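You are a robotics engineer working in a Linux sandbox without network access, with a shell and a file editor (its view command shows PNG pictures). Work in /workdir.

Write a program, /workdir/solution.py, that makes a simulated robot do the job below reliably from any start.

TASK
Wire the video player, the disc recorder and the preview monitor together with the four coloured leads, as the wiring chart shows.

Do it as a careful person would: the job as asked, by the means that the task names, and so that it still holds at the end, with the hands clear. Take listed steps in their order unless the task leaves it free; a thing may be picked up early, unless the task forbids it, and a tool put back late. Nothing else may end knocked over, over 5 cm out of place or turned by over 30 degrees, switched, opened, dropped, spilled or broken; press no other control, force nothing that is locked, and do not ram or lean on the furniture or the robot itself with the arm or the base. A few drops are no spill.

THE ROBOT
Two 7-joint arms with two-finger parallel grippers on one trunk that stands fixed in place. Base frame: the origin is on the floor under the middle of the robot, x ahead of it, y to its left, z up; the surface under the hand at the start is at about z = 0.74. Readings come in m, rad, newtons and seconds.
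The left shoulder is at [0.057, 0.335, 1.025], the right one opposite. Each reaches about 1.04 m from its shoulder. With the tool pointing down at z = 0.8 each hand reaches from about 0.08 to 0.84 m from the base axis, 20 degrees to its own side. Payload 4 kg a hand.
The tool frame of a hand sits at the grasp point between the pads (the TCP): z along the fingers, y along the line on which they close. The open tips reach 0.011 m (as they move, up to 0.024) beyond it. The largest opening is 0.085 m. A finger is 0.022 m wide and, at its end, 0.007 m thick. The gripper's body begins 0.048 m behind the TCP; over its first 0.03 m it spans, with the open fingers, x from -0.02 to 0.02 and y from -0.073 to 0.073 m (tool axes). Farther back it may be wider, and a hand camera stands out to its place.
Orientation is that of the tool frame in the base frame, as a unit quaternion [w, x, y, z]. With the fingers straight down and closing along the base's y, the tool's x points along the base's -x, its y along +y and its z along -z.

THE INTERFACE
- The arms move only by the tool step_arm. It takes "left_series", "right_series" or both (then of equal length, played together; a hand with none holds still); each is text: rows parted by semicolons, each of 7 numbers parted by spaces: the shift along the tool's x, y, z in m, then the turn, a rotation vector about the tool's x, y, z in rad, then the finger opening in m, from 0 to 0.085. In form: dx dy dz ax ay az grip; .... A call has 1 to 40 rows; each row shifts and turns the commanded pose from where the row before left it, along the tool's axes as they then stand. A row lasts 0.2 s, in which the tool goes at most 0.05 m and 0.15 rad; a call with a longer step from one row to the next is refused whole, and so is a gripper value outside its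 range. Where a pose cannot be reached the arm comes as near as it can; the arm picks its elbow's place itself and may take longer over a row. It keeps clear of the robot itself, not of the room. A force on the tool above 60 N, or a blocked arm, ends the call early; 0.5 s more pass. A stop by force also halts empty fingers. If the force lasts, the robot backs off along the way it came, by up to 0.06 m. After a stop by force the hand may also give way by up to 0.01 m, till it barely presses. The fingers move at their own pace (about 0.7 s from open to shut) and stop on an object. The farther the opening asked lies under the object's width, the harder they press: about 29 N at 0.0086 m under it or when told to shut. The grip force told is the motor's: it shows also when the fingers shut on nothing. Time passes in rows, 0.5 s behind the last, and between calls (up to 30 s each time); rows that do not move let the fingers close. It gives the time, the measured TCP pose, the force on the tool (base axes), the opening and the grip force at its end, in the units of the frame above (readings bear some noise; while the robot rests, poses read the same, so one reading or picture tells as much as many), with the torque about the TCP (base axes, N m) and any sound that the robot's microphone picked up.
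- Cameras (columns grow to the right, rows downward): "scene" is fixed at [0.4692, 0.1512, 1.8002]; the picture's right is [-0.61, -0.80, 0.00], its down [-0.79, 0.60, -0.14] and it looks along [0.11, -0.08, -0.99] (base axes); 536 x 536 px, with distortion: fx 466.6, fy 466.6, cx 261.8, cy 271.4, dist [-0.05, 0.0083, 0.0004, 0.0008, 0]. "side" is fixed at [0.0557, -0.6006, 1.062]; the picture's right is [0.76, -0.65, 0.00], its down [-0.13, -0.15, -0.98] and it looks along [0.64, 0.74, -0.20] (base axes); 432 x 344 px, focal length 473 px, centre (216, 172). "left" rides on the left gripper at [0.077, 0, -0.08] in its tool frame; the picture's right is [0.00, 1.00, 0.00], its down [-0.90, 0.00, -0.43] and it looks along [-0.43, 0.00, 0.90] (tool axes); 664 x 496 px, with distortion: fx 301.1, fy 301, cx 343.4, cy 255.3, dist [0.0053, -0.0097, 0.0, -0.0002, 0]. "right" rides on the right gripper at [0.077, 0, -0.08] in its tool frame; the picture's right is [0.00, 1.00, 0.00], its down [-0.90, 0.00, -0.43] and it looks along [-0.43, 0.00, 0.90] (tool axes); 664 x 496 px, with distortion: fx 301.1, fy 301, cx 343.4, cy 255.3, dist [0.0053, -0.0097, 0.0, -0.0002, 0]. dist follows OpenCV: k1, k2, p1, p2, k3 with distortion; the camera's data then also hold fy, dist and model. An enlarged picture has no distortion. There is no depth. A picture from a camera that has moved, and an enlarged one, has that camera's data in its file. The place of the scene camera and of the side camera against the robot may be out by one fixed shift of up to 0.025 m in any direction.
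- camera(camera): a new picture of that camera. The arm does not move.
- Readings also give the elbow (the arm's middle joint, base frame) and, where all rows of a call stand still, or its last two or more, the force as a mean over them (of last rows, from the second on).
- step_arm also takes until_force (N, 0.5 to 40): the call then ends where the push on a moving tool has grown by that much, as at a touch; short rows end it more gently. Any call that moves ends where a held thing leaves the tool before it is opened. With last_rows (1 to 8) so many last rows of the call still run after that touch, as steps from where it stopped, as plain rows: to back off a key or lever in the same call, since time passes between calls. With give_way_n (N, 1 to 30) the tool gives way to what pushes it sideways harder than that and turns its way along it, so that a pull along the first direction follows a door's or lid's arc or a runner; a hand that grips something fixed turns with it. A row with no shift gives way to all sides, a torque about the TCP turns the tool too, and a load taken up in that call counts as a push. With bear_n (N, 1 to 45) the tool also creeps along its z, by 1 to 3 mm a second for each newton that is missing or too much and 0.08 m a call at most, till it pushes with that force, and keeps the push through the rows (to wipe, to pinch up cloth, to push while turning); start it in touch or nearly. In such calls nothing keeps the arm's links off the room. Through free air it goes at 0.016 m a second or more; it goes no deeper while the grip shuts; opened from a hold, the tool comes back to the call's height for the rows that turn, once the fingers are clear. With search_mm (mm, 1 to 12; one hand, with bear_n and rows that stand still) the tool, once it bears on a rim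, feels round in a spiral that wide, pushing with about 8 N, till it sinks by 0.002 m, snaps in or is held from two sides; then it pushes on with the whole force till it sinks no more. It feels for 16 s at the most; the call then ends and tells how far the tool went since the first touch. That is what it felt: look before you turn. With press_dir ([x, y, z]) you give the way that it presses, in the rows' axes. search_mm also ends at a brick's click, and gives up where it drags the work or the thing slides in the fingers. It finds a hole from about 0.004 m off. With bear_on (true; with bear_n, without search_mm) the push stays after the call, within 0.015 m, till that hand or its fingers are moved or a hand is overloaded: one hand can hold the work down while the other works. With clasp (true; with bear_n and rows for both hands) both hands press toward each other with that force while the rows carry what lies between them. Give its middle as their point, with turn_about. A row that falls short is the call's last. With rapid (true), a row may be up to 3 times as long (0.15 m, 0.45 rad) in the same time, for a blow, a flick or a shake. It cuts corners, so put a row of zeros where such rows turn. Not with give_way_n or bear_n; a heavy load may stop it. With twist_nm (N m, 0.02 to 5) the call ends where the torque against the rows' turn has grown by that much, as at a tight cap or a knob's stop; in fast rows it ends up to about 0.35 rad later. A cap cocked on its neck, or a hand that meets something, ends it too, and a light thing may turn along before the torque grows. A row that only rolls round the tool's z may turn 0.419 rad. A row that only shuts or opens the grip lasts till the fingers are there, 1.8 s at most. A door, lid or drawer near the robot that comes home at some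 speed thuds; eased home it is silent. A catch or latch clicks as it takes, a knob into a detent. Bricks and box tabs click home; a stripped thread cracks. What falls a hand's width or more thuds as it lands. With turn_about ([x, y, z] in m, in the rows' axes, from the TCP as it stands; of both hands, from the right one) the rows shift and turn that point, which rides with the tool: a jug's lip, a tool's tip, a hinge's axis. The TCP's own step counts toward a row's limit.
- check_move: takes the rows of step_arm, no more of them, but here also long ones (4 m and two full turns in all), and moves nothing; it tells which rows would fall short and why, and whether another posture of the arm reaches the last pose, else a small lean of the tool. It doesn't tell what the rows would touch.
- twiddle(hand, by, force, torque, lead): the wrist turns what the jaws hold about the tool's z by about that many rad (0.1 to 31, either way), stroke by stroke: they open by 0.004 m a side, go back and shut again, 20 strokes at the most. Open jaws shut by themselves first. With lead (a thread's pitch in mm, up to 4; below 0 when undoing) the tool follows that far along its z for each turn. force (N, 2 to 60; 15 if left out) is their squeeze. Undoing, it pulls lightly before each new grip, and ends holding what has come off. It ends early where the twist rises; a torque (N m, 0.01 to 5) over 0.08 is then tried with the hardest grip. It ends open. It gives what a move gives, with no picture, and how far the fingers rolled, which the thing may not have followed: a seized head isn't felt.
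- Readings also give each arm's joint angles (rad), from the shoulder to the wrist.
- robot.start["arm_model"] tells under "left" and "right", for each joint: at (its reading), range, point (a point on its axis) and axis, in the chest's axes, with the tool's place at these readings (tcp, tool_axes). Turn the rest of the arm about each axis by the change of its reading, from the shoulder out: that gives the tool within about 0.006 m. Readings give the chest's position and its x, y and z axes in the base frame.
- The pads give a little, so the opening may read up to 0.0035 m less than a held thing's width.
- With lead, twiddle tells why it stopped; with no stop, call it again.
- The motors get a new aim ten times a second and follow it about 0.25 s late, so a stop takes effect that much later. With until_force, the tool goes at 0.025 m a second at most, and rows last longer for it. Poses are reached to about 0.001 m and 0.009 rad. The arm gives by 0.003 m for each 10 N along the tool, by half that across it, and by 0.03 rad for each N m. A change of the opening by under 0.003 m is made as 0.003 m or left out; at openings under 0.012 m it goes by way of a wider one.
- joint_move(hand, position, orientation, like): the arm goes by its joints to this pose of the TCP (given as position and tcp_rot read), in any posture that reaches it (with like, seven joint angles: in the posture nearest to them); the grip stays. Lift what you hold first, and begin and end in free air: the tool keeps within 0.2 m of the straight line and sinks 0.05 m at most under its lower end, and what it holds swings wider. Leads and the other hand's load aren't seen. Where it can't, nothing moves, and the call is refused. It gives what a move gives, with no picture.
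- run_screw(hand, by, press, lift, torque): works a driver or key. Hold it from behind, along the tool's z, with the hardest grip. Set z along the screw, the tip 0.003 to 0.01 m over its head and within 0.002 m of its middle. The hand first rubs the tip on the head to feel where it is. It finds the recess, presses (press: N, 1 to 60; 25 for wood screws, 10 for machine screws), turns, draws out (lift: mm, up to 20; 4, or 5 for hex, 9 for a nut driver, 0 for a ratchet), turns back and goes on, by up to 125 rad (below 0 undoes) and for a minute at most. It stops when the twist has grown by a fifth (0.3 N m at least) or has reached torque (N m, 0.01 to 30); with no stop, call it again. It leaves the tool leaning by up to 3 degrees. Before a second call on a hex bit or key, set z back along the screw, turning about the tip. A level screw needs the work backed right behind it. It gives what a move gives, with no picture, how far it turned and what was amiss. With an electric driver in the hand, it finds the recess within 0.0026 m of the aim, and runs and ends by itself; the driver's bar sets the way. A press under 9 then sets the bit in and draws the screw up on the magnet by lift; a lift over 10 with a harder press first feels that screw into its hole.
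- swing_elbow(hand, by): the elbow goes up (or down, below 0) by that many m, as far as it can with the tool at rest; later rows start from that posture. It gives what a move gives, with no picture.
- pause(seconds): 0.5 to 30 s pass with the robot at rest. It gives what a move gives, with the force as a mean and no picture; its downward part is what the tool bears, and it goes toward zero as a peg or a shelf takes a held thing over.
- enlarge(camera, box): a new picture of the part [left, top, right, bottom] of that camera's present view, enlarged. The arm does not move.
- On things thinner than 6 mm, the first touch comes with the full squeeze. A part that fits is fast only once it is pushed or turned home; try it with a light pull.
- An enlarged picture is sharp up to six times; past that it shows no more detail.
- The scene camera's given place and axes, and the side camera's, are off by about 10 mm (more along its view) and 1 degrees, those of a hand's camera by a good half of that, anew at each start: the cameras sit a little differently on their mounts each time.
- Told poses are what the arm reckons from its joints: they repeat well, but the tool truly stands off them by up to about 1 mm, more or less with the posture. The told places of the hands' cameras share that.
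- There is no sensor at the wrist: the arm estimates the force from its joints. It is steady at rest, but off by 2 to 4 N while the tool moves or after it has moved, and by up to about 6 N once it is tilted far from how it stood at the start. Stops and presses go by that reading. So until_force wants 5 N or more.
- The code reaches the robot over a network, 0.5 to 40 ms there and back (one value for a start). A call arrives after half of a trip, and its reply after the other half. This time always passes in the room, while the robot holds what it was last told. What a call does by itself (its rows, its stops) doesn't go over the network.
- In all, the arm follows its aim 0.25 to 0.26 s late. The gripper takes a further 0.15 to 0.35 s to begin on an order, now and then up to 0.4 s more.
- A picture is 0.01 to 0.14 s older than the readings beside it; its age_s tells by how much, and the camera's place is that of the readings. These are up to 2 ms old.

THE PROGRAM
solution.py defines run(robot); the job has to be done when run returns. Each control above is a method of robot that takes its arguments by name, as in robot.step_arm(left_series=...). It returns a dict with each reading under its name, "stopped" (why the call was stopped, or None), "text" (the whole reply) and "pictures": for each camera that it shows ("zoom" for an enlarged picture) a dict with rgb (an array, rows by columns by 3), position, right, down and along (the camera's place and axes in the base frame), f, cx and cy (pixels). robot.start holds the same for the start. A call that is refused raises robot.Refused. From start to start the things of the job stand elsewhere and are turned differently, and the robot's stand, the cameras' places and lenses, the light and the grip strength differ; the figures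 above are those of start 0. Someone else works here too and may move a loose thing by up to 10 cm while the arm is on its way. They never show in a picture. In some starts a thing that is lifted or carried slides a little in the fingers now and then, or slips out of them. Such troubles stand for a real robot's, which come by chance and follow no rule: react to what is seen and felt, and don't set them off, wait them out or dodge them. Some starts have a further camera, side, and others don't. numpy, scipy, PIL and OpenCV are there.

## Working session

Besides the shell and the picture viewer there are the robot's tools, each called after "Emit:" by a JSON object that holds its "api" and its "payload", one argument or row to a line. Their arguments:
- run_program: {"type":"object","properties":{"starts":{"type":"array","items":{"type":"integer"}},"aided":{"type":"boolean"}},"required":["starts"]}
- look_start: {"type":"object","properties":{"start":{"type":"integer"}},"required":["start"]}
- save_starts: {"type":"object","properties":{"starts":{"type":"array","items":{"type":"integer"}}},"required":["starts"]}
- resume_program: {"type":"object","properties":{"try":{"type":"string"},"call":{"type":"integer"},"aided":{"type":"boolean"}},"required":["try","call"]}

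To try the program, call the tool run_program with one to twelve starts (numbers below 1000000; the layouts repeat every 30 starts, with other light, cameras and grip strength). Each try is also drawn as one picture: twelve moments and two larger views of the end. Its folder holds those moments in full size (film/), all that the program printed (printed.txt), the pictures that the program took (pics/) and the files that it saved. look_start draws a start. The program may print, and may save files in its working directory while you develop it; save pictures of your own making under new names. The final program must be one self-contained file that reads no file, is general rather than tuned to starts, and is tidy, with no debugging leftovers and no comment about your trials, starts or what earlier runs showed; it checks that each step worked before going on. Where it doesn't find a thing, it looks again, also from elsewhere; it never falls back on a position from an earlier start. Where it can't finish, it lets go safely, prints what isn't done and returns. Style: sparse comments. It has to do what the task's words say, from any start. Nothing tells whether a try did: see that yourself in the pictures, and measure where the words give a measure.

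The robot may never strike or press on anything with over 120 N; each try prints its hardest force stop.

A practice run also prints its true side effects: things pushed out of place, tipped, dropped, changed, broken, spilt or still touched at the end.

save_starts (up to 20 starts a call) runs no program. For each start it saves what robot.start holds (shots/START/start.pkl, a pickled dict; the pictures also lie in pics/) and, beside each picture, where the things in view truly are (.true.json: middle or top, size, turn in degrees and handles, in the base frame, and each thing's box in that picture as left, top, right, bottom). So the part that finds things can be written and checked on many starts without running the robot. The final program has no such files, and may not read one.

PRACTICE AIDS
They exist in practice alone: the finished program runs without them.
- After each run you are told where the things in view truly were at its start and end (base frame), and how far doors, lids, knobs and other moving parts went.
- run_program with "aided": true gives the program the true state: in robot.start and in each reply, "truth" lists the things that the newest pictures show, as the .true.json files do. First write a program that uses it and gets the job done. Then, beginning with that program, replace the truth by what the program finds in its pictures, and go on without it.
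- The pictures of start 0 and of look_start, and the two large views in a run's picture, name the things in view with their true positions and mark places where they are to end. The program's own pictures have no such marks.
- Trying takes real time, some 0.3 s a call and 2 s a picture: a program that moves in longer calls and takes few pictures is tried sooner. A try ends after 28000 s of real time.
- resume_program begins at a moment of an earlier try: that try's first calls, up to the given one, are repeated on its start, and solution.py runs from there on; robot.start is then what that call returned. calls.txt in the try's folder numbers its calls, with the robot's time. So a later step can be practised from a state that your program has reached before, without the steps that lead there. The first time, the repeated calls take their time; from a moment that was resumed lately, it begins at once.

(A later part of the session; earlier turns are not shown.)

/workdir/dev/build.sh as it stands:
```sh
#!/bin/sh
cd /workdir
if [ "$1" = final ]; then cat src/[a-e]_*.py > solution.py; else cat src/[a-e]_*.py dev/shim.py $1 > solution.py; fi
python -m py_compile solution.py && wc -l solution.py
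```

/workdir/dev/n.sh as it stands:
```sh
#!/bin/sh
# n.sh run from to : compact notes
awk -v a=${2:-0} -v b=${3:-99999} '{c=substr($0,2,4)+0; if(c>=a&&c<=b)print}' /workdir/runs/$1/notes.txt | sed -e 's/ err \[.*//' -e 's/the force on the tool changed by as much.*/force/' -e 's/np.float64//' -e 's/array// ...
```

Emit:
{"api": "run_program", "payload": {
  "starts": [6,5,1,3],
  "aided": true
}}

```text
start 6: the program crashed; ended at 476 s after 373 calls; force stops 0; side effects: none; picture: runs/024_start6/film.png
truly, at the start (base frame, m): white phono lead middle [0.421, 0.26, 0.743]; white phono plug middle [0.544, 0.224, 0.746], turned -127.0 degrees; white phono plug middle [0.49, 0.152, 0.746], turned -127.0 degrees; yellow phono lead middle [0.385, 0.036, 0.744]; yellow phono plug middle [0.512, 0.057, 0.746], turned -101.0 degrees; yellow phono plug middle [0.495, -0.032, 0.746], turned -101.0 degrees; red phono lead middle [0.482, -0.035, 0.743]; red phono plug middle [0.608, -0.014, 0.746], turned -101.0 degrees; red phono plug middle [0.591, -0.102, 0.746], turned -101.0 degrees; blue phono lead middle [0.411, -0.348, 0.743]; blue phono plug middle [0.498, -0.255, 0.746], turned -64.0 degrees; blue phono plug middle [0.538, -0.335, 0.746], turned -64.0 degrees; video player middle [0.743, 0.233, 0.786], turned -92.0 degrees; disc recorder middle [0.77, -0.125, 0.779], turned -90.0 degrees; preview monitor middle [0.777, -0.436, 0.83], turned -118.0 degrees
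truly, at the end (base frame, m): white phono lead middle [0.522, 0.052, 0.759]; white phono plug middle [0.613, 0.161, 0.78], turned -92.0 degrees; white phono plug middle [0.647, -0.037, 0.78], turned -90.0 degrees; yellow phono lead middle [0.525, 0.1, 0.771]; yellow phono plug middle [0.613, 0.197, 0.78], turned -92.0 degrees; yellow phono plug middle [0.647, -0.001, 0.78], turned -89.0 degrees; red phono lead middle [0.521, 0.019, 0.756]; red phono plug middle [0.612, 0.125, 0.78], turned -92.0 degrees; red phono plug middle [0.647, -0.073, 0.78], turned -89.0 degrees; blue phono lead middle [0.554, -0.237, 0.759]; blue phono plug middle [0.647, -0.146, 0.78], turned -90.0 degrees; blue phono plug middle [0.682, -0.33, 0.78], turned -117.0 degrees; disc recorder middle [0.771, -0.125, 0.779], turned -90.0 degrees; video player middle [0.743, 0.233, 0.786], turned -92.0 degrees; wiring chart middle [1.017, -0.011, 0.873], turned -85.0 degrees
Traceback (most recent call last):
  File "solution.py", line 1483, in run
    try: _run(_Robot(robot))
         ~~~~^^^^^^^^^^^^^^^
  File "solution.py", line 1384, in run
    job.work()
    ~~~~~~~~^^
  File "solution.py", line 1372, in work
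    self.inspect()
    ~~~~~~~~~~~~^^
  File "solution.py", line 1441, in g
    if before: before(*a, **k)
               ~~~~~~^^^^^^^^^
  File "solution.py", line 1459, in <lambda>
    _wrap(Job, 'inspect', None, lambda s: note('INSPECT', 'unsure' * s.unsure))
                                                          ~~~~~~~~~^~~~~~~~~~
TypeError: can't multiply sequence by non-int of type 'numpy.bool'

start 5: the program crashed; ended at 440 s after 332 calls; force stops 0; side effects: none; picture: runs/024_start5/film.png
truly, at the start (base frame, m): white phono lead middle [0.428, 0.362, 0.743]; white phono plug middle [0.554, 0.339, 0.746], turned -121.0 degrees; white phono plug middle [0.507, 0.262, 0.746], turned -121.0 degrees; yellow phono lead middle [0.377, 0.072, 0.744]; yellow phono plug middle [0.5, 0.071, 0.746], turned -112.0 degrees; yellow phono plug middle [0.479, -0.012, 0.746], turned -112.0 degrees; red phono lead middle [0.456, 0.021, 0.743]; red phono plug middle [0.586, 0.041, 0.746], turned -102.0 degrees; red phono plug middle [0.562, -0.047, 0.746], turned -100.0 degrees; blue phono lead middle [0.422, -0.221, 0.743]; blue phono plug middle [0.503, -0.123, 0.746], turned -60.0 degrees; blue phono plug middle [0.548, -0.201, 0.746], turned -60.0 degrees; preview monitor middle [0.809, -0.302, 0.83], turned -85.0 degrees; disc recorder middle [0.77, -0.025, 0.779], turned -90.0 degrees; video player middle [0.749, 0.349, 0.786], turned -84.0 degrees
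truly, at the end (base frame, m): white phono lead middle [0.53, 0.17, 0.759]; white phono plug middle [0.63, 0.26, 0.78], turned -84.0 degrees; white phono plug middle [0.647, 0.064, 0.78], turned -90.0 degrees; yellow phono lead middle [0.526, 0.185, 0.759]; yellow phono plug middle [0.626, 0.295, 0.78], turned -84.0 degrees; yellow phono plug middle [0.647, 0.1, 0.78], turned -89.0 degrees; red phono lead middle [0.537, 0.14, 0.758]; red phono plug middle [0.634, 0.224, 0.78], turned -84.0 degrees; red phono plug middle [0.647, 0.028, 0.78], turned -90.0 degrees; blue phono lead middle [0.552, -0.159, 0.759]; blue phono plug middle [0.647, -0.045, 0.78], turned -90.0 degrees; blue phono plug middle [0.671, -0.263, 0.78], turned -85.0 degrees; disc recorder middle [0.77, -0.025, 0.779], turned -90.0 degrees; video player middle [0.749, 0.349, 0.786], turned -84.0 degrees; wiring chart middle [1.012, 0.115, 0.873], turned -90.0 degrees; preview monitor middle [0.809, -0.302, 0.83], turned -85.0 degrees
Traceback (most recent call last):
  File "solution.py", line 1483, in run
    try: _run(_Robot(robot))
         ~~~~^^^^^^^^^^^^^^^
  File "solution.py", line 1384, in run
    job.work()
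    ~~~~~~~~^^
  File "solution.py", line 1372, in work
    self.inspect()
    ~~~~~~~~~~~~^^
  File "solution.py", line 1441, in g
    if before: before(*a, **k)
               ~~~~~~^^^^^^^^^
  File "solution.py", line 1459, in <lambda>
    _wrap(Job, 'inspect', None, lambda s: note('INSPECT', 'unsure' * s.unsure))
                                                          ~~~~~~~~~^~~~~~~~~~
TypeError: can't multiply sequence by non-int of type 'numpy.bool'

start 1: the program crashed; ended at 479 s after 362 calls; force stops 0; side effects: none; picture: runs/024_start1/film.png
truly, at the start (base frame, m): white phono lead middle [0.511, 0.288, 0.743]; white phono plug middle [0.634, 0.251, 0.746], turned -127.0 degrees; white phono plug middle [0.58, 0.18, 0.746], turned -127.0 degrees; yellow phono lead middle [0.493, -0.042, 0.743]; yellow phono plug middle [0.619, -0.029, 0.746], turned -110.0 degrees; yellow phono plug middle [0.598, -0.122, 0.746], turned -105.0 degrees; red phono lead middle [0.5, -0.154, 0.744]; red phono plug middle [0.551, -0.031, 0.746], turned -52.0 degrees; red phono plug middle [0.651, -0.163, 0.746], turned -78.0 degrees; blue phono lead middle [0.585, -0.382, 0.743]; blue phono plug middle [0.713, -0.366, 0.746], turned -104.0 degrees; blue phono plug middle [0.692, -0.454, 0.746], turned -104.0 degrees; video player middle [0.808, 0.229, 0.786], turned -91.0 degrees; disc recorder middle [0.82, -0.125, 0.779], turned -90.0 degrees
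truly, at the end (base frame, m): white phono lead middle [0.577, 0.055, 0.759]; white phono plug middle [0.678, 0.156, 0.78], turned -91.0 degrees; white phono plug middle [0.697, -0.036, 0.78], turned -90.0 degrees; yellow phono lead middle [0.577, 0.091, 0.759]; yellow phono plug middle [0.679, 0.192, 0.78], turned -91.0 degrees; yellow phono plug middle [0.697, 0.0, 0.779], turned -90.0 degrees; red phono lead middle [0.576, 0.02, 0.758]; red phono plug middle [0.676, 0.12, 0.78], turned -91.0 degrees; red phono plug middle [0.697, -0.072, 0.78], turned -90.0 degrees; blue phono lead middle [0.615, -0.256, 0.759]; blue phono plug middle [0.697, -0.145, 0.78], turned -90.0 degrees; blue phono plug middle [0.749, -0.347, 0.779], turned -90.0 degrees; disc recorder middle [0.82, -0.125, 0.779], turned -90.0 degrees; video player middle [0.808, 0.229, 0.786], turned -91.0 degrees; wiring chart middle [1.072, -0.066, 0.873], turned -88.0 degrees
Traceback (most recent call last):
  File "solution.py", line 1483, in run
    try: _run(_Robot(robot))
         ~~~~^^^^^^^^^^^^^^^
  File "solution.py", line 1384, in run
    job.work()
    ~~~~~~~~^^
  File "solution.py", line 1372, in work
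    self.inspect()
    ~~~~~~~~~~~~^^
  File "solution.py", line 1441, in g
    if before: before(*a, **k)
               ~~~~~~^^^^^^^^^
  File "solution.py", line 1459, in <lambda>
    _wrap(Job, 'inspect', None, lambda s: note('INSPECT', 'unsure' * s.unsure))
                                                          ~~~~~~~~~^~~~~~~~~~
TypeError: can't multiply sequence by non-int of type 'numpy.bool'

start 3: the program crashed; ended at 589 s after 453 calls; force stops 0; side effects: none; picture: runs/024_start3/film.png
truly, at the start (base frame, m): white phono lead middle [0.469, 0.283, 0.743]; white phono plug middle [0.596, 0.301, 0.746], turned -103.0 degrees; white phono plug middle [0.577, 0.213, 0.746], turned -103.0 degrees; yellow phono lead middle [0.45, 0.102, 0.743]; yellow phono plug middle [0.564, 0.162, 0.746], turned -83.0 degrees; yellow phono plug middle [0.574, 0.072, 0.746], turned -83.0 degrees; red phono lead middle [0.497, -0.083, 0.743]; red phono plug middle [0.625, -0.068, 0.746], turned -104.0 degrees; red phono plug middle [0.604, -0.156, 0.746], turned -104.0 degrees; blue phono lead middle [0.426, -0.094, 0.744]; blue phono plug middle [0.554, -0.085, 0.746], turned -106.0 degrees; blue phono plug middle [0.529, -0.171, 0.746], turned -106.0 degrees
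truly, at the end (base frame, m): white phono lead middle [0.567, 0.104, 0.763]; white phono plug middle [0.681, 0.198, 0.78], turned -85.0 degrees; white phono plug middle [0.672, -0.004, 0.78], turned -88.0 degrees; yellow phono lead middle [0.565, 0.123, 0.758]; yellow phono plug middle [0.678, 0.233, 0.78], turned -84.0 degrees; yellow phono plug middle [0.67, 0.032, 0.78], turned -88.0 degrees; red phono lead middle [0.57, 0.059, 0.758]; red phono plug middle [0.684, 0.162, 0.78], turned -84.0 degrees; red phono plug middle [0.674, -0.04, 0.78], turned -88.0 degrees; blue phono lead middle [0.597, -0.215, 0.759]; blue phono plug middle [0.678, -0.113, 0.78], turned -87.0 degrees; blue phono plug middle [0.734, -0.3, 0.78], turned -112.0 degrees; video player middle [0.802, 0.285, 0.786], turned -85.0 degrees; disc recorder middle [0.8, -0.088, 0.779], turned -88.0 degrees
Traceback (most recent call last):
  File "solution.py", line 1483, in run
    try: _run(_Robot(robot))
         ~~~~^^^^^^^^^^^^^^^
  File "solution.py", line 1384, in run
    job.work()
    ~~~~~~~~^^
  File "solution.py", line 1372, in work
    self.inspect()
    ~~~~~~~~~~~~^^
  File "solution.py", line 1441, in g
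    if before: before(*a, **k)
               ~~~~~~^^^^^^^^^
  File "solution.py", line 1459, in <lambda>
    _wrap(Job, 'inspect', None, lambda s: note('INSPECT', 'unsure' * s.unsure))
                                                          ~~~~~~~~~^~~~~~~~~~
TypeError: can't multiply sequence by non-int of type 'numpy.bool'
```

```bash
cd /workdir; sed -i "s/'unsure' \* s.unsure/'unsure' * bool(s.unsure)/" dev/shim.py; dev/build.sh; for s in 6 5 1 3; do echo == $s; dev/n.sh 024_start$s 0 999 170 | grep -E "MOVE|PRINT|FEEL|SHORT|push|gap|INSPECT|END|\] \[.*\] \[" | grep -v "^ *File"; done
```

```text
1487 solution.py
== 6
[ 17 17s] SHORT ['right hand out of reach, approached as far as the arm can: row 6 (row 6: joint 3, 7 at its end (1 is at the shoulder); short by 0.012 m and 0.017 rad)']
[ 62 62s] MOVE left yellow [0.51 0.06] -10.0 tilt 22.0 -> ('player', 'out', 'yellow') cost 9.58
[ 87 99s] push 8.3 2.3/4 3.2/8 4.7/7r 4.9/11 8.4/5r* SNAP
[ 88 99s] gap player out yellow 2.1 [-1.8 -0.1 -0.2] q 1.00/1
[ 95 105s] MOVE left red [ 0.61 -0.01] -10.0 tilt 22.0 -> ('player', 'out', 'red') cost 8.07
[120 144s] push 6.7 1.0/8 2.2/8r 2.7/8r 4.7/7r 7.0/10* SNAP
[121 144s] gap player out red 0.5 [-0.8 -0.3 -0.2] q 1.00/1
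[129 153s] MOVE right white [0.49 0.15] -35.0 tilt 22.0 -> ('recorder', 'in', 'white') cost 5.14
[153 193s] push 6.8 0.8/7 1.5/4r 1.9/8 5.9/5r* SNAP
[154 193s] gap recorder in white 1.3 [-0.9 0.6 0. ] q 1.00/1
[163 206s] MOVE right blue [ 0.54 -0.34] 25.0 tilt 28.0 -> ('monitor', 'in', 'yellow') cost 6.12
[190 242s] push 12.0 5.9/3r 5.9/7 6.7/5r 6.9/12 9.4/9r 10.8/8r 14.9/5r* SNAP
[191 242s] gap monitor in yellow -0.1 [ 0.1 0. -0. ] q 1.00/1
[207 255s] MOVE right blue [ 0.6 -0.22] 5.0 tilt 22.0 -> ('recorder', 'out', 'yellow') cost 5.17
[231 290s] push 6.4 1.6/7 2.4/6r 2.5/9 6.2/3r* SNAP
[232 290s] gap recorder out yellow 1.3 [-0.8 -0.9 -0.2] q 1.00/1
[247 302s] MOVE left white [0.56 0.2 ] 50.0 tilt 22.0 -> ('player', 'out', 'white') cost 3.08
[274 351s] push 6.3 1.2/8 2.4/4r 2.5/9 3.4/8r 4.2/11r 5.3/11r 9.4/7r* SNAP
[275 351s] gap player out white 0.8 [-1.1 0.3 -0.1] q 0.86/1
[282 356s] MOVE left yellow [0.5 0.13] -50.0 tilt 22.0 -> ('recorder', 'in', 'yellow') cost 0.91
[284 359s] PRINT Trying again: the yellow plug is not where it was
[291 365s] MOVE left yellow [0.47 0.16] -48.0 tilt 2.9 -> ('drag', ([0.35, 0.11]), (4.0)) cost 3.29
[308 391s] MOVE right red [ 0.59 -0.09] -35.0 tilt 22.0 -> ('recorder', 'in', 'red') cost 0.26
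[333 425s] push 6.9 0.6/6 1.5/9 2.6/9r 3.2/8r 7.1/6r* SNAP
[334 425s] gap recorder in red 0.8 [-0.5 0.3 0. ] q 1.00/1
[347 436s] MOVE right yellow [0.38 0.08] -60.0 tilt 22.0 -> ('recorder', 'in', 'yellow') cost 0.32
[372 476s] push 7.0 0.7/5 1.6/9 2.9/7r 3.4/8r 7.1/4r* SNAP
[373 476s] gap recorder in yellow 0.3 [-0.3 0.1 -0.1] q 0.99/1
 _wrap(Job, 'inspect', None, lambda s: note('INSPECT', 'unsure' * s.unsure))
[373 476s] END seated 8 real 336s
== 5
[ 17 16s] SHORT ['right hand out of reach, approached as far as the arm can: row 9 (row 9: joint 3, 7 at its end (1 is at the shoulder); short by 0.014 m and 0.017 rad)']
[ 64 68s] MOVE left red [0.58 0.04] -10.0 tilt 22.0 -> ('player', 'out', 'red') cost 5.53
[ 89 109s] push 7.7 0.8/7 1.9/10 2.9/8r 4.3/9r 7.4/6r* SNAP
[ 90 109s] gap player out red 1.0 [-0.7 -0.2 -0.2] q 1.00/1
[ 97 116s] MOVE left white [0.51 0.26] -30.0 tilt 22.0 -> ('recorder', 'in', 'white') cost 6.74
[122 156s] push 9.7 3.3/2r 3.6/6 4.1/8 5.1/10r 8.9/7r* SNAP
[123 156s] gap recorder in white -0.0 [0.3 0.2 0.1] q 0.99/1
[130 162s] MOVE left white [0.53 0.29] 60.0 tilt 22.0 -> ('player', 'out', 'white') cost 5.70
[155 195s] push 6.7 0.9/7 2.2/7r 2.3/10 3.4/11r 7.2/7r* SNAP
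[156 195s] gap player out white -0.1 [-0.1 0.3 -0. ] q 0.84/9
[164 205s] MOVE right yellow [0.43 0.05] -1.0 tilt 2.9 -> ('drag', ([ 0.38, -0.07]), (45.2)) cost 10.38
[178 228s] MOVE left yellow [0.49 0.08] 15.0 tilt 22.0 -> ('player', 'out', 'yellow') cost 3.54
[203 269s] push 6.7 0.7/5 1.4/8 2.6/11r 3.2/13r 7.5/5r* SNAP
[204 269s] gap player out yellow 0.1 [ 0.1 0.4 -0. ] q 0.99/1
[209 276s] MOVE right red [0.49 0.09] -60.0 tilt 22.0 -> ('recorder', 'in', 'red') cost 1.82
[234 312s] push 6.7 0.5/6 1.8/9 3.0/8r 3.5/10r 6.5/8r* SNAP
[235 312s] gap recorder in red 0.7 [-0.3 0.4 0. ] q 1.00/1
[240 317s] MOVE left blue [ 0.5 -0.12] 30.0 tilt 22.0 -> ('recorder', 'out', 'yellow') cost 2.66
[267 358s] push 6.1 0.4/6 1.2/9 2.1/8r 2.5/9r 3.0/13r 5.1/13r 7.7/8r* SNAP
[268 358s] gap recorder out yellow 0.4 [-0.4 -0.3 -0.1] q 1.00/1
[273 364s] MOVE right blue [ 0.55 -0.19] -35.0 tilt 28.0 -> ('monitor', 'in', 'yellow') cost 2.34
[298 400s] push 7.8 1.2/6 2.0/9 2.8/8r 3.6/10r 6.5/6r* SNAP
[299 400s] gap monitor in yellow 1.6 [-1.3 -0.6 -0.1] q 1.00/1
[306 405s] MOVE right yellow [0.48 0.01] -90.0 tilt 22.0 -> ('recorder', 'in', 'yellow') cost 4.26
[331 440s] push 7.1 0.5/5 1.8/9 2.7/6r 2.9/10 7.2/6r* SNAP
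[332 440s] gap recorder in yellow 1.2 [ 0.3 0. -0. ] q 1.00/1
 _wrap(Job, 'inspect', None, lambda s: note('INSPECT', 'unsure' * s.unsure))
[332 440s] END seated 8 real 315s
== 1
[ 17 17s] SHORT ['right hand out of reach, approached as far as the arm can: row 7 (row 7: joint 3, 7 at its end (1 is at the shoulder); short by 0.033 m and 0.035 rad)']
[ 69 75s] MOVE left yellow [ 0.62 -0.03] -20.0 tilt 22.0 -> ('player', 'out', 'yellow') cost 4.50
[ 95 120s] push 6.1 0.5/8 1.9/8r 2.4/9r 3.0/9r 3.6/12r 7.4/9r* SNAP
[ 96 120s] gap player out yellow 0.8 [-0.7 0.5 -0.1] q 1.00/1
[103 127s] MOVE left red [ 0.55 -0. ] 50.0 tilt 22.0 -> ('player', 'out', 'red') cost 6.42
[128 165s] push 8.3 2.5/7 3.2/9 4.5/9r 5.0/8r 8.0/6r* SNAP
[129 165s] gap player out red 1.4 [-2.1 0.3 -0.3] q 1.00/1
[137 174s] MOVE right blue [ 0.71 -0.37] -15.0 tilt 22.0 -> ('recorder', 'out', 'yellow') cost 6.36
[162 216s] push 6.1 0.9/7 1.4/8 3.1/11r 5.7/6r 7.1/6* SNAP
[163 216s] gap recorder out yellow -0.2 [ 0.6 0.2 -0.1] q 0.99/1
[175 230s] MOVE right blue [ 0.62 -0.36] -50.0 tilt 28.0 -> ('monitor', 'in', 'yellow') cost 6.34
[199 264s] push 6.5 0.7/8 2.3/8r 2.6/9r 5.5/5r* SNAP
[200 264s] gap monitor in yellow 2.4 [-1.7 -0.2 -0.2] q 1.00/1
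[212 276s] MOVE right red [ 0.59 -0.11] -50.0 tilt 22.0 -> ('recorder', 'in', 'red') cost 5.91
[237 310s] push 7.1 0.6/7 1.8/8r 2.2/9r 4.7/6r 6.3/8* SNAP
[238 310s] gap recorder in red 0.4 [-0.2 0.2 -0. ] q 1.00/1
[249 320s] MOVE left white [0.54 0.21] -37.0 tilt 2.9 -> ('drag', ([0.41, 0.22]), (-11.3)) cost 6.64
[266 345s] MOVE right white [0.45 0.18] -50.0 tilt 22.0 -> ('recorder', 'in', 'white') cost 4.05
[291 390s] push 7.2 0.5/7r 0.6/11 1.9/12r 3.0/13r 7.6/9r* SNAP
[292 390s] gap recorder in white 0.9 [-0.2 0.3 0.1] q 1.00/1
[300 400s] MOVE left white [0.57 0.22] 60.0 tilt 22.0 -> ('player', 'out', 'white') cost 5.17
[326 434s] push 8.5 3.0/3 4.0/7 4.7/10 6.1/8r 8.5/7r 10.3/8* SNAP
[327 434s] gap player out white 0.3 [-0.3 0.1 -0. ] q 0.85/1
[335 443s] MOVE right yellow [ 0.57 -0.07] -65.0 tilt 22.0 -> ('recorder', 'in', 'yellow') cost 6.19
[361 479s] push 6.7 0.8/7 1.5/9 3.9/7r 4.3/8r 7.0/8r 8.5/6r* SNAP
[362 479s] gap recorder in yellow 0.8 [0. 0.1 0. ] q 1.00/1
 _wrap(Job, 'inspect', None, lambda s: note('INSPECT', 'unsure' * s.unsure))
[362 479s] END seated 8 real 317s
== 3
[ 17 18s] SHORT ['right hand out of reach, approached as far as the arm can: row 7 (row 7: joint 3, 7 at its end (1 is at the shoulder); short by 0.031 m and 0.035 rad)']
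[ 65 70s] MOVE right yellow [0.57 0.07] 10.0 tilt 22.0 -> ('recorder', 'in', 'yellow') cost 4.70
[ 89 106s] push 7.9 0.9/6r 1.2/9 2.3/8r 5.5/7r* SNAP
[ 90 106s] gap recorder in yellow 1.2 [-1.2 0.2 -0.1] q 1.00/1
[ 98 113s] MOVE left white [0.57 0.21] -10.0 tilt 22.0 -> ('recorder', 'in', 'white') cost 4.23
[126 160s] push 6.1 0.7/8 1.5/5r 1.6/10 3.0/9r 6.3/8r* SNAP
[127 160s] gap recorder in white 0.7 [-0.2 -0.3 0.1] q 1.00/1
[134 166s] MOVE left white [0.55 0.22] 60.0 tilt 22.0 -> ('player', 'out', 'white') cost 4.52
[162 202s] push 6.6 1.1/8 2.1/6r 2.2/10 5.3/7r 7.2/9* SNAP
[163 202s] gap player out white 0.5 [-0.7 -0.1 0. ] q 0.85/1
[170 207s] MOVE left red [ 0.62 -0.07] -15.0 tilt 22.0 -> ('player', 'out', 'red') cost 4.33
[194 246s] push 6.6 1.0/7 1.8/10 3.1/9r 6.0/5r* SNAP
[195 246s] gap player out red 2.0 [-2.1 -0.1 -0.2] q 1.00/1
[208 262s] MOVE right red [ 0.59 -0.13] -60.0 tilt 22.0 -> ('recorder', 'in', 'red') cost 6.99
[234 298s] push 7.7 3.1/5 3.7/9 5.0/8r 5.4/10r 7.9/7r 9.5/9r* SNAP
[235 298s] gap recorder in red -0.3 [0.8 0.6 0.1] q 1.00/1
[247 310s] MOVE right blue [ 0.44 -0.01] 0.0 tilt 2.9 -> ('drag', ([ 0.39, -0.13]), (32.7)) cost 9.59
[265 336s] MOVE right blue [ 0.55 -0.18] 15.0 tilt 28.0 -> ('monitor', 'in', 'yellow') cost 3.79
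[290 372s] push 6.4 0.7/7 1.0/11 2.3/9r 3.3/12r 7.1/8r* SNAP
[291 372s] gap monitor in yellow 0.9 [-0. -0.1 0. ] q 1.00/1
[302 382s] MOVE left blue [ 0.51 -0.04] 85.0 tilt 22.0 -> ('recorder', 'out', 'yellow') cost 3.51
[327 416s] push 6.2 0.9/8 1.6/6r 1.9/11 3.0/11r 6.8/6r* SNAP
[328 416s] gap recorder out yellow 0.1 [-0.3 0.1 -0.1] q 1.00/1
[335 421s] MOVE left yellow [0.56 0.16] 35.0 tilt 22.0 -> ('player', 'out', 'yellow') cost 7.18
[344 436s] PRINT Trying again: the left hand was held back: stopped in row 3 (left hand): force
[348 444s] INSPECT unsure
[363 464s] gap player out white 1.1 [-1.1 0.5 0. ] q 0.87/1
[366 465s] gap player out red 1.7 [-1.6 -0.1 -0.1] q 1.00/1
[369 467s] gap recorder in yellow 1.4 [-0.4 1.2 0.1] q 1.00/1
[372 468s] gap recorder in white 0.6 [-0.3 1.6 0.1] q 0.98/1
[375 469s] gap recorder in red 0.3 [-0.1 1.2 0.1] q 0.99/1
[378 472s] gap recorder out yellow 0.3 [-0.4 -0. -0.1] q 1.00/1
[382 479s] gap monitor in yellow 0.3 [ 0.5 -0.5 0. ] q 1.00/1
[400 502s] MOVE right yellow [0.47 0.09] 46.0 tilt 2.9 -> ('drag', ([ 0.52, -0.03]), (75.3)) cost 6.18
[414 523s] MOVE left yellow [0.49 0.01] 87.0 tilt 2.9 -> ('drag', ([ 0.49, -0.13]), (88.4)) cost 3.40
[427 543s] MOVE left yellow [ 0.47 -0.02] 100.0 tilt 22.0 -> ('player', 'out', 'yellow') cost 0.49
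[452 589s] push 8.1 2.9/4r 3.0/8 4.3/7r 4.9/9r 7.8/4r* SNAP
[453 589s] gap player out yellow 1.3 [-1.1 -0.3 -0.1] q 1.00/1
 _wrap(Job, 'inspect', None, lambda s: note('INSPECT', 'unsure' * s.unsure))
[453 589s] END seated 8 real 394s
```

Emit:
{"api": "run_program", "payload": {
  "starts": [7,8,9,10,11,12,14,29],
  "aided": true
}}

```text
start 7: the program ran to its end; ended at 687 s after 542 calls; force stops 0; side effects: none; picture: runs/025_start7/film.png
truly, at the start (base frame, m): white phono lead middle [0.416, 0.205, 0.743]; white phono plug middle [0.5, 0.304, 0.746], turned -60.0 degrees; white phono plug middle [0.542, 0.225, 0.746], turned -62.0 degrees; yellow phono lead middle [0.417, 0.129, 0.744]; yellow phono plug middle [0.546, 0.143, 0.746], turned -101.0 degrees; yellow phono plug middle [0.525, 0.069, 0.746], turned -99.0 degrees; red phono lead middle [0.413, -0.021, 0.743]; red phono plug middle [0.534, 0.023, 0.746], turned -90.0 degrees; red phono plug middle [0.533, -0.067, 0.746], turned -90.0 degrees; blue phono lead middle [0.434, -0.326, 0.743]; blue phono plug middle [0.517, -0.228, 0.746], turned -61.0 degrees; blue phono plug middle [0.561, -0.307, 0.746], turned -61.0 degrees; preview monitor middle [0.742, -0.356, 0.83], turned -95.0 degrees; disc recorder middle [0.752, -0.074, 0.779], turned -91.0 degrees; video player middle [0.732, 0.288, 0.786], turned -87.0 degrees
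truly, at the end (base frame, m): white phono lead middle [0.509, 0.099, 0.761]; white phono plug middle [0.608, 0.205, 0.78], turned -87.0 degrees; white phono plug middle [0.631, 0.017, 0.779], turned -91.0 degrees; yellow phono lead middle [0.507, 0.137, 0.758]; yellow phono plug middle [0.607, 0.241, 0.78], turned -87.0 degrees; yellow phono plug middle [0.63, 0.053, 0.78], turned -91.0 degrees; red phono lead middle [0.509, 0.071, 0.759]; red phono plug middle [0.611, 0.169, 0.78], turned -87.0 degrees; red phono plug middle [0.63, -0.019, 0.78], turned -91.0 degrees; blue phono lead middle [0.512, -0.183, 0.758]; blue phono plug middle [0.629, -0.092, 0.78], turned -91.0 degrees; blue phono plug middle [0.615, -0.293, 0.779], turned -96.0 degrees; preview monitor middle [0.744, -0.356, 0.83], turned -95.0 degrees; video player middle [0.732, 0.288, 0.786], turned -87.0 degrees
All four leads are plugged in.

start 8: the program ran to its end; ended at 505 s after 387 calls; force stops 0; side effects: none; picture: runs/025_start8/film.png
truly, at the start (base frame, m): white phono lead middle [0.526, 0.373, 0.743]; white phono plug middle [0.647, 0.416, 0.746], turned -91.0 degrees; white phono plug middle [0.646, 0.326, 0.746], turned -91.0 degrees; yellow phono lead middle [0.438, 0.047, 0.744]; yellow phono plug middle [0.563, 0.079, 0.746], turned -96.0 degrees; yellow phono plug middle [0.552, -0.01, 0.746], turned -96.0 degrees; red phono lead middle [0.508, -0.007, 0.743]; red phono plug middle [0.636, -0.014, 0.746], turned -114.0 degrees; red phono plug middle [0.6, -0.097, 0.746], turned -114.0 degrees; blue phono lead middle [0.471, -0.234, 0.743]; blue phono plug middle [0.58, -0.166, 0.746], turned -79.0 degrees; blue phono plug middle [0.598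, -0.254, 0.746], turned -79.0 degrees; preview monitor middle [0.786, -0.316, 0.83], turned -98.0 degrees; disc recorder middle [0.799, -0.021, 0.779], turned -90.0 degrees; video player middle [0.829, 0.343, 0.786], turned -91.0 degrees
truly, at the end (base frame, m): white phono lead middle [0.578, 0.174, 0.758]; white phono plug middle [0.701, 0.269, 0.78], turned -91.0 degrees; white phono plug middle [0.675, 0.068, 0.78], turned -90.0 degrees; yellow phono lead middle [0.579, 0.212, 0.759]; yellow phono plug middle [0.701, 0.305, 0.78], turned -91.0 degrees; yellow phono plug middle [0.676, 0.103, 0.78], turned -89.0 degrees; red phono lead middle [0.58, 0.14, 0.757]; red phono plug middle [0.7, 0.233, 0.78], turned -90.0 degrees; red phono plug middle [0.676, 0.032, 0.78], turned -90.0 degrees; blue phono lead middle [0.558, -0.139, 0.759]; blue phono plug middle [0.676, -0.041, 0.78], turned -90.0 degrees; blue phono plug middle [0.661, -0.248, 0.78], turned -98.0 degrees; preview monitor middle [0.786, -0.316, 0.83], turned -98.0 degrees
All four leads are plugged in.

start 9: the program ran to its end; ended at 447 s after 355 calls; force stops 0; side effects: none; picture: runs/025_start9/film.png
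truly, at the start (base frame, m): white phono lead middle [0.422, 0.226, 0.744]; white phono plug middle [0.533, 0.293, 0.746], turned -79.0 degrees; white phono plug middle [0.546, 0.203, 0.746], turned -80.0 degrees; yellow phono lead middle [0.488, 0.154, 0.743]; yellow phono plug middle [0.615, 0.135, 0.746], turned -119.0 degrees; yellow phono plug middle [0.571, 0.056, 0.746], turned -119.0 degrees; red phono lead middle [0.473, -0.157, 0.743]; red phono plug middle [0.538, -0.046, 0.746], turned -51.0 degrees; red phono plug middle [0.595, -0.116, 0.746], turned -51.0 degrees; blue phono lead middle [0.528, -0.347, 0.743]; blue phono plug middle [0.637, -0.278, 0.746], turned -78.0 degrees; blue phono plug middle [0.655, -0.366, 0.746], turned -78.0 degrees
truly, at the end (base frame, m): white phono lead middle [0.575, 0.103, 0.758]; white phono plug middle [0.672, 0.21, 0.78], turned -90.0 degrees; white phono plug middle [0.697, 0.014, 0.78], turned -90.0 degrees; yellow phono lead middle [0.576, 0.136, 0.759]; yellow phono plug middle [0.673, 0.246, 0.78], turned -90.0 degrees; yellow phono plug middle [0.697, 0.05, 0.78], turned -90.0 degrees; red phono lead middle [0.574, 0.073, 0.76]; red phono plug middle [0.673, 0.174, 0.78], turned -90.0 degrees; red phono plug middle [0.697, -0.022, 0.78], turned -90.0 degrees; blue phono lead middle [0.627, -0.197, 0.759]; blue phono plug middle [0.696, -0.095, 0.78], turned -90.0 degrees; blue phono plug middle [0.771, -0.293, 0.78], turned -117.0 degrees
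All four leads are plugged in.

start 10: the program ran to its end; ended at 469 s after 381 calls; force stops 0; side effects: none; picture: runs/025_start10/film.png
truly, at the start (base frame, m): white phono lead middle [0.451, 0.307, 0.743]; white phono plug middle [0.578, 0.289, 0.746], turned -119.0 degrees; white phono plug middle [0.535, 0.21, 0.746], turned -119.0 degrees; yellow phono lead middle [0.439, -0.029, 0.743]; yellow phono plug middle [0.564, -0.033, 0.746], turned -111.0 degrees; yellow phono plug middle [0.535, -0.119, 0.746], turned -114.0 degrees; red phono lead middle [0.431, -0.13, 0.744]; red phono plug middle [0.535, -0.063, 0.746], turned -79.0 degrees; red phono plug middle [0.564, -0.162, 0.746], turned -88.0 degrees; blue phono lead middle [0.403, -0.282, 0.743]; blue phono plug middle [0.526, -0.246, 0.746], turned -94.0 degrees; blue phono plug middle [0.52, -0.336, 0.746], turned -94.0 degrees; preview monitor middle [0.782, -0.422, 0.83], turned -105.0 degrees
truly, at the end (base frame, m): white phono lead middle [0.506, 0.063, 0.757]; white phono plug middle [0.626, 0.169, 0.78], turned -85.0 degrees; white phono plug middle [0.603, -0.037, 0.78], turned -88.0 degrees; yellow phono lead middle [0.504, 0.105, 0.758]; yellow phono plug middle [0.623, 0.205, 0.78], turned -85.0 degrees; yellow phono plug middle [0.602, -0.001, 0.78], turned -88.0 degrees; red phono lead middle [0.508, 0.036, 0.757]; red phono plug middle [0.629, 0.133, 0.78], turned -86.0 degrees; red phono plug middle [0.604, -0.073, 0.78], turned -88.0 degrees; blue phono lead middle [0.527, -0.25, 0.76]; blue phono plug middle [0.606, -0.146, 0.78], turned -88.0 degrees; blue phono plug middle [0.666, -0.339, 0.78], turned -105.0 degrees; preview monitor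 middle [0.782, -0.422, 0.83], turned -105.0 degrees; video player middle [0.748, 0.254, 0.786], turned -86.0 degrees
All four leads are plugged in.

start 11: the program ran to its end; ended at 497 s after 397 calls; force stops 0; side effects: none; picture: runs/025_start11/film.png
truly, at the start (base frame, m): white phono lead middle [0.461, 0.368, 0.743]; white phono plug middle [0.582, 0.413, 0.746], turned -90.0 degrees; white phono plug middle [0.582, 0.323, 0.746], turned -90.0 degrees; yellow phono lead middle [0.483, 0.25, 0.743]; yellow phono plug middle [0.608, 0.282, 0.746], turned -96.0 degrees; yellow phono plug middle [0.598, 0.192, 0.746], turned -96.0 degrees; red phono lead middle [0.453, 0.085, 0.743]; red phono plug middle [0.575, 0.124, 0.746], turned -93.0 degrees; red phono plug middle [0.571, 0.034, 0.746], turned -93.0 degrees; blue phono lead middle [0.474, -0.168, 0.743]; blue phono plug middle [0.544, -0.061, 0.746], turned -54.0 degrees; blue phono plug middle [0.597, -0.133, 0.746], turned -54.0 degrees; video player middle [0.805, 0.393, 0.786], turned -86.0 degrees
truly, at the end (base frame, m): white phono lead middle [0.563, 0.205, 0.76]; white phono plug middle [0.683, 0.308, 0.78], turned -86.0 degrees; white phono plug middle [0.664, 0.102, 0.78], turned -90.0 degrees; yellow phono lead middle [0.562, 0.244, 0.758]; yellow phono plug middle [0.679, 0.343, 0.78], turned -85.0 degrees; yellow phono plug middle [0.664, 0.138, 0.78], turned -90.0 degrees; red phono lead middle [0.566, 0.175, 0.759]; red phono plug middle [0.685, 0.272, 0.78], turned -86.0 degrees; red phono plug middle [0.665, 0.066, 0.78], turned -90.0 degrees; blue phono lead middle [0.56, -0.112, 0.759]; blue phono plug middle [0.665, -0.008, 0.78], turned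 -90.0 degrees; blue phono plug middle [0.675, -0.208, 0.78], turned -91.0 degrees
All four leads are plugged in.

start 12: the program ran to its end; ended at 543 s after 443 calls; force stops 0; side effects: none; picture: runs/025_start12/film.png
truly, at the start (base frame, m): white phono lead middle [0.487, 0.28, 0.743]; white phono plug middle [0.614, 0.299, 0.746], turned -102.0 degrees; white phono plug middle [0.595, 0.211, 0.746], turned -102.0 degrees; yellow phono lead middle [0.479, 0.044, 0.743]; yellow phono plug middle [0.607, 0.058, 0.746], turned -104.0 degrees; yellow phono plug middle [0.585, -0.029, 0.746], turned -104.0 degrees; red phono lead middle [0.479, -0.194, 0.743]; red phono plug middle [0.56, -0.096, 0.746], turned -59.0 degrees; red phono plug middle [0.606, -0.173, 0.746], turned -60.0 degrees; blue phono lead middle [0.409, -0.312, 0.743]; blue phono plug middle [0.518, -0.248, 0.746], turned -80.0 degrees; blue phono plug middle [0.536, -0.326, 0.746], turned -77.0 degrees; video player middle [0.79, 0.245, 0.786], turned -90.0 degrees; preview monitor middle [0.729, -0.395, 0.83], turned -89.0 degrees; disc recorder middle [0.77, -0.125, 0.779], turned -90.0 degrees
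truly, at the end (base frame, m): white phono lead middle [0.544, 0.07, 0.759]; white phono plug middle [0.661, 0.17, 0.78], turned -90.0 degrees; white phono plug middle [0.647, -0.036, 0.78], turned -90.0 degrees; yellow phono lead middle [0.546, 0.099, 0.758]; yellow phono plug middle [0.661, 0.206, 0.78], turned -90.0 degrees; yellow phono plug middle [0.646, 0.0, 0.78], turned -90.0 degrees; red phono lead middle [0.544, 0.038, 0.762]; red phono plug middle [0.661, 0.134, 0.78], turned -90.0 degrees; red phono plug middle [0.646, -0.072, 0.78], turned -90.0 degrees; blue phono lead middle [0.514, -0.23, 0.759]; blue phono plug middle [0.646, -0.145, 0.78], turned -90.0 degrees; blue phono plug middle [0.594, -0.348, 0.78], turned -88.0 degrees; preview monitor middle [0.729, -0.395, 0.83], turned -89.0 degrees
All four leads are plugged in.

start 14: the program ran to its end; ended at 450 s after 371 calls; force stops 0; side effects: none; picture: runs/025_start14/film.png
truly, at the start (base frame, m): white phono lead middle [0.509, 0.225, 0.743]; white phono plug middle [0.588, 0.326, 0.746], turned -59.0 degrees; white phono plug middle [0.635, 0.249, 0.746], turned -58.0 degrees; yellow phono lead middle [0.457, 0.13, 0.744]; yellow phono plug middle [0.575, 0.178, 0.746], turned -89.0 degrees; yellow phono plug middle [0.58, 0.089, 0.746], turned -89.0 degrees; red phono lead middle [0.523, 0.022, 0.743]; red phono plug middle [0.65, 0.042, 0.746], turned -102.0 degrees; red phono plug middle [0.632, -0.046, 0.746], turned -102.0 degrees; blue phono lead middle [0.438, -0.192, 0.743]; blue phono plug middle [0.536, -0.109, 0.746], turned -70.0 degrees; blue phono plug middle [0.566, -0.193, 0.746], turned -70.0 degrees; preview monitor middle [0.81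, -0.336, 0.83], turned -115.0 degrees; video player middle [0.807, 0.337, 0.786], turned -87.0 degrees; disc recorder middle [0.82, -0.025, 0.779], turned -90.0 degrees
truly, at the end (base frame, m): white phono lead middle [0.581, 0.166, 0.758]; white phono plug middle [0.683, 0.255, 0.78], turned -87.0 degrees; white phono plug middle [0.697, 0.064, 0.78], turned -90.0 degrees; yellow phono lead middle [0.58, 0.184, 0.757]; yellow phono plug middle [0.681, 0.29, 0.78], turned -87.0 degrees; yellow phono plug middle [0.697, 0.1, 0.78], turned -90.0 degrees; red phono lead middle [0.578, 0.119, 0.759]; red phono plug middle [0.683, 0.219, 0.78], turned -87.0 degrees; red phono plug middle [0.697, 0.028, 0.78], turned -90.0 degrees; blue phono lead middle [0.592, -0.128, 0.76]; blue phono plug middle [0.697, -0.045, 0.78], turned -90.0 degrees; blue phono plug middle [0.709, -0.234, 0.78], turned -115.0 degrees; preview monitor middle [0.81, -0.336, 0.83], turned -115.0 degrees
All four leads are plugged in.

start 29: the program ran to its end; ended at 673 s after 556 calls; force stops 0; side effects: none; picture: runs/025_start29/film.png
truly, at the start (base frame, m): white phono lead middle [0.271, 0.414, 0.741]; white phono plug middle [0.362, 0.503, 0.746], turned -65.0 degrees; white phono plug middle [0.396, 0.426, 0.747], turned -66.0 degrees; yellow phono lead middle [0.373, 0.429, 0.743]; yellow phono plug middle [0.476, 0.505, 0.746], turned -74.0 degrees; yellow phono plug middle [0.5, 0.418, 0.746], turned -74.0 degrees; red phono lead middle [0.533, 0.301, 0.743]; red phono plug middle [0.585, 0.419, 0.746], turned -44.0 degrees; red phono plug middle [0.649, 0.356, 0.746], turned -44.0 degrees; blue phono lead middle [0.694, 0.105, 0.743];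 blue phono plug middle [0.68, 0.233, 0.746], turned -15.0 degrees; blue phono plug middle [0.767, 0.21, 0.746], turned -14.0 degrees
truly, at the end (base frame, m): white phono lead middle [0.461, 0.481, 0.761]; white phono plug middle [0.469, 0.632, 0.78], turned -38.0 degrees; white phono plug middle [0.608, 0.488, 0.78], turned -45.0 degrees; yellow phono lead middle [0.441, 0.5, 0.757]; yellow phono plug middle [0.441, 0.654, 0.78], turned -38.0 degrees; yellow phono plug middle [0.584, 0.514, 0.78], turned -45.0 degrees; red phono lead middle [0.489, 0.456, 0.76]; red phono plug middle [0.498, 0.609, 0.78], turned -38.0 degrees; red phono plug middle [0.635, 0.463, 0.78], turned -45.0 degrees; blue phono lead middle [0.717, 0.284, 0.759]; blue phono plug middle [0.686, 0.411, 0.78], turned -45.0 degrees; blue phono plug middle [0.876, 0.326, 0.78], turned -59.0 degrees; disc recorder middle [0.759, 0.513, 0.779], turned -45.0 degrees; video player middle [0.488, 0.779, 0.786], turned -38.0 degrees
All four leads are plugged in.
```

```bash
cd /workdir; for s in 7 8 9 10 11 12 14 29; do echo == $s; dev/n.sh 025_start$s 0 999 150 | grep -E "PRINT|FEEL|NO SNAP|INSPECT|END|drag|relay|stopped|REFUSED|posture" ; done
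```

```text
== 7
[ 18 24s] posture right True
[283 375s] push 7.2 0.8/9r 1.3/8r 2.0/9r 3.0/9r 3.9/11r 4.8/12r 6.8/12r 7.6/12r 8.9/14r 9.6/13r 10.8/14r 10.9/16r 11.1/18r 12.4/18r NO SNAP
[284 375s] INSPECT unsure
[286 392s] posture right True
[329 436s] INSPECT unsure
[414 532s] MOVE left white [0.49 0.22] -26.7 tilt 2.9 -> ('drag', ([0.45, 0.3 ]), (-35.6)) cost 3.40
[421 542s] step_arm stopped: stopped in row 7 (left hand): force
[439 559s] MOVE left white [0.42 0.17] -10.0 tilt 2.9 -> ('drag', ([0.4 , 0.26]), (-12.7)) cost 6.70
[464 588s] MOVE left white [0.46 0.21] -2.0 tilt 2.9 -> ('drag', ([0.41, 0.33]), (-42.6)) cost 3.86
[505 652s] INSPECT 
[542 687s] PRINT All four leads are plugged in.
[542 687s] END seated 8 real 614s
== 8
[ 18 23s] posture right True
[136 182s] posture right True
[311 415s] MOVE right yellow [0.53 0.12] -75.0 tilt 5.0 -> ('relay', ([0.53, 0.02]), (-45.4)) cost 8.64
[351 472s] INSPECT 
[387 505s] PRINT All four leads are plugged in.
[387 505s] END seated 8 real 506s
== 9
[ 18 23s] posture right True
[317 406s] INSPECT 
[355 447s] PRINT All four leads are plugged in.
[355 447s] END seated 8 real 441s
== 10
[ 18 23s] posture right True
[346 442s] INSPECT 
[381 469s] PRINT All four leads are plugged in.
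[381 469s] END seated 8 real 469s
== 11
[ 2 18s] posture left True
[ 19 40s] posture right True
[287 364s] MOVE left white [0.51 0.32] 3.0 tilt 2.9 -> ('drag', ([0.47, 0.41]), (-37.4)) cost 3.83
[362 468s] INSPECT 
[397 497s] PRINT All four leads are plugged in.
[397 497s] END seated 8 real 468s
== 12
[ 18 23s] posture right True
[233 312s] push 11.0 0.6/8 3.4/8r 3.8/10r 4.4/13r 4.9/12r 6.0/12r 7.2/16r 8.5/16r 9.7/16r 10.8/16r 12.0/16r 13.0/16r 14.8/17r 16.1/15r NO SNAP
[234 312s] INSPECT unsure
[280 358s] INSPECT unsure
[407 512s] INSPECT 
[443 543s] PRINT All four leads are plugged in.
[443 543s] END seated 8 real 518s
== 14
[ 18 24s] posture right True
[335 418s] INSPECT 
[371 450s] PRINT All four leads are plugged in.
[371 450s] END seated 8 real 474s
== 29
[ 2 18s] posture left True
[ 25 46s] posture left True
[238 300s] MOVE left red [0.55 0.42] 23.0 tilt 2.9 -> ('drag', ([0.52, 0.37]), (38.3)) cost 8.51
[288 363s] MOVE left white [0.37 0.45] 36.0 tilt 2.9 -> ('drag', ([0.4 , 0.32]), (88.7)) cost 5.23
[301 382s] MOVE left white [0.42 0.37] 65.0 tilt 5.0 -> ('relay', ([0.59, 0.36]), (45.0)) cost 1.57
[351 465s] push 5.9 0.5/8 1.3/8r 1.7/10r 2.1/11r 2.6/13r 3.4/16r 4.0/16r 5.1/18r 7.1/16r 8.5/16r 9.5/18r 9.7/21r 10.1/21r NO SNAP
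[352 465s] INSPECT unsure
[393 517s] push 6.0 0.1/4 0.2/9 1.0/7r 1.6/10r 2.2/10r 2.8/12r 3.5/13r 4.3/15r 5.0/14r 5.8/16r 6.5/18r 6.9/20r 7.2/22r 8.2/20r 8.9/23r NO SNAP
[408 525s] INSPECT unsure
[459 578s] INSPECT unsure
[522 645s] INSPECT 
[556 673s] PRINT All four leads are plugged in.
[556 673s] END seated 8 real 637s
```

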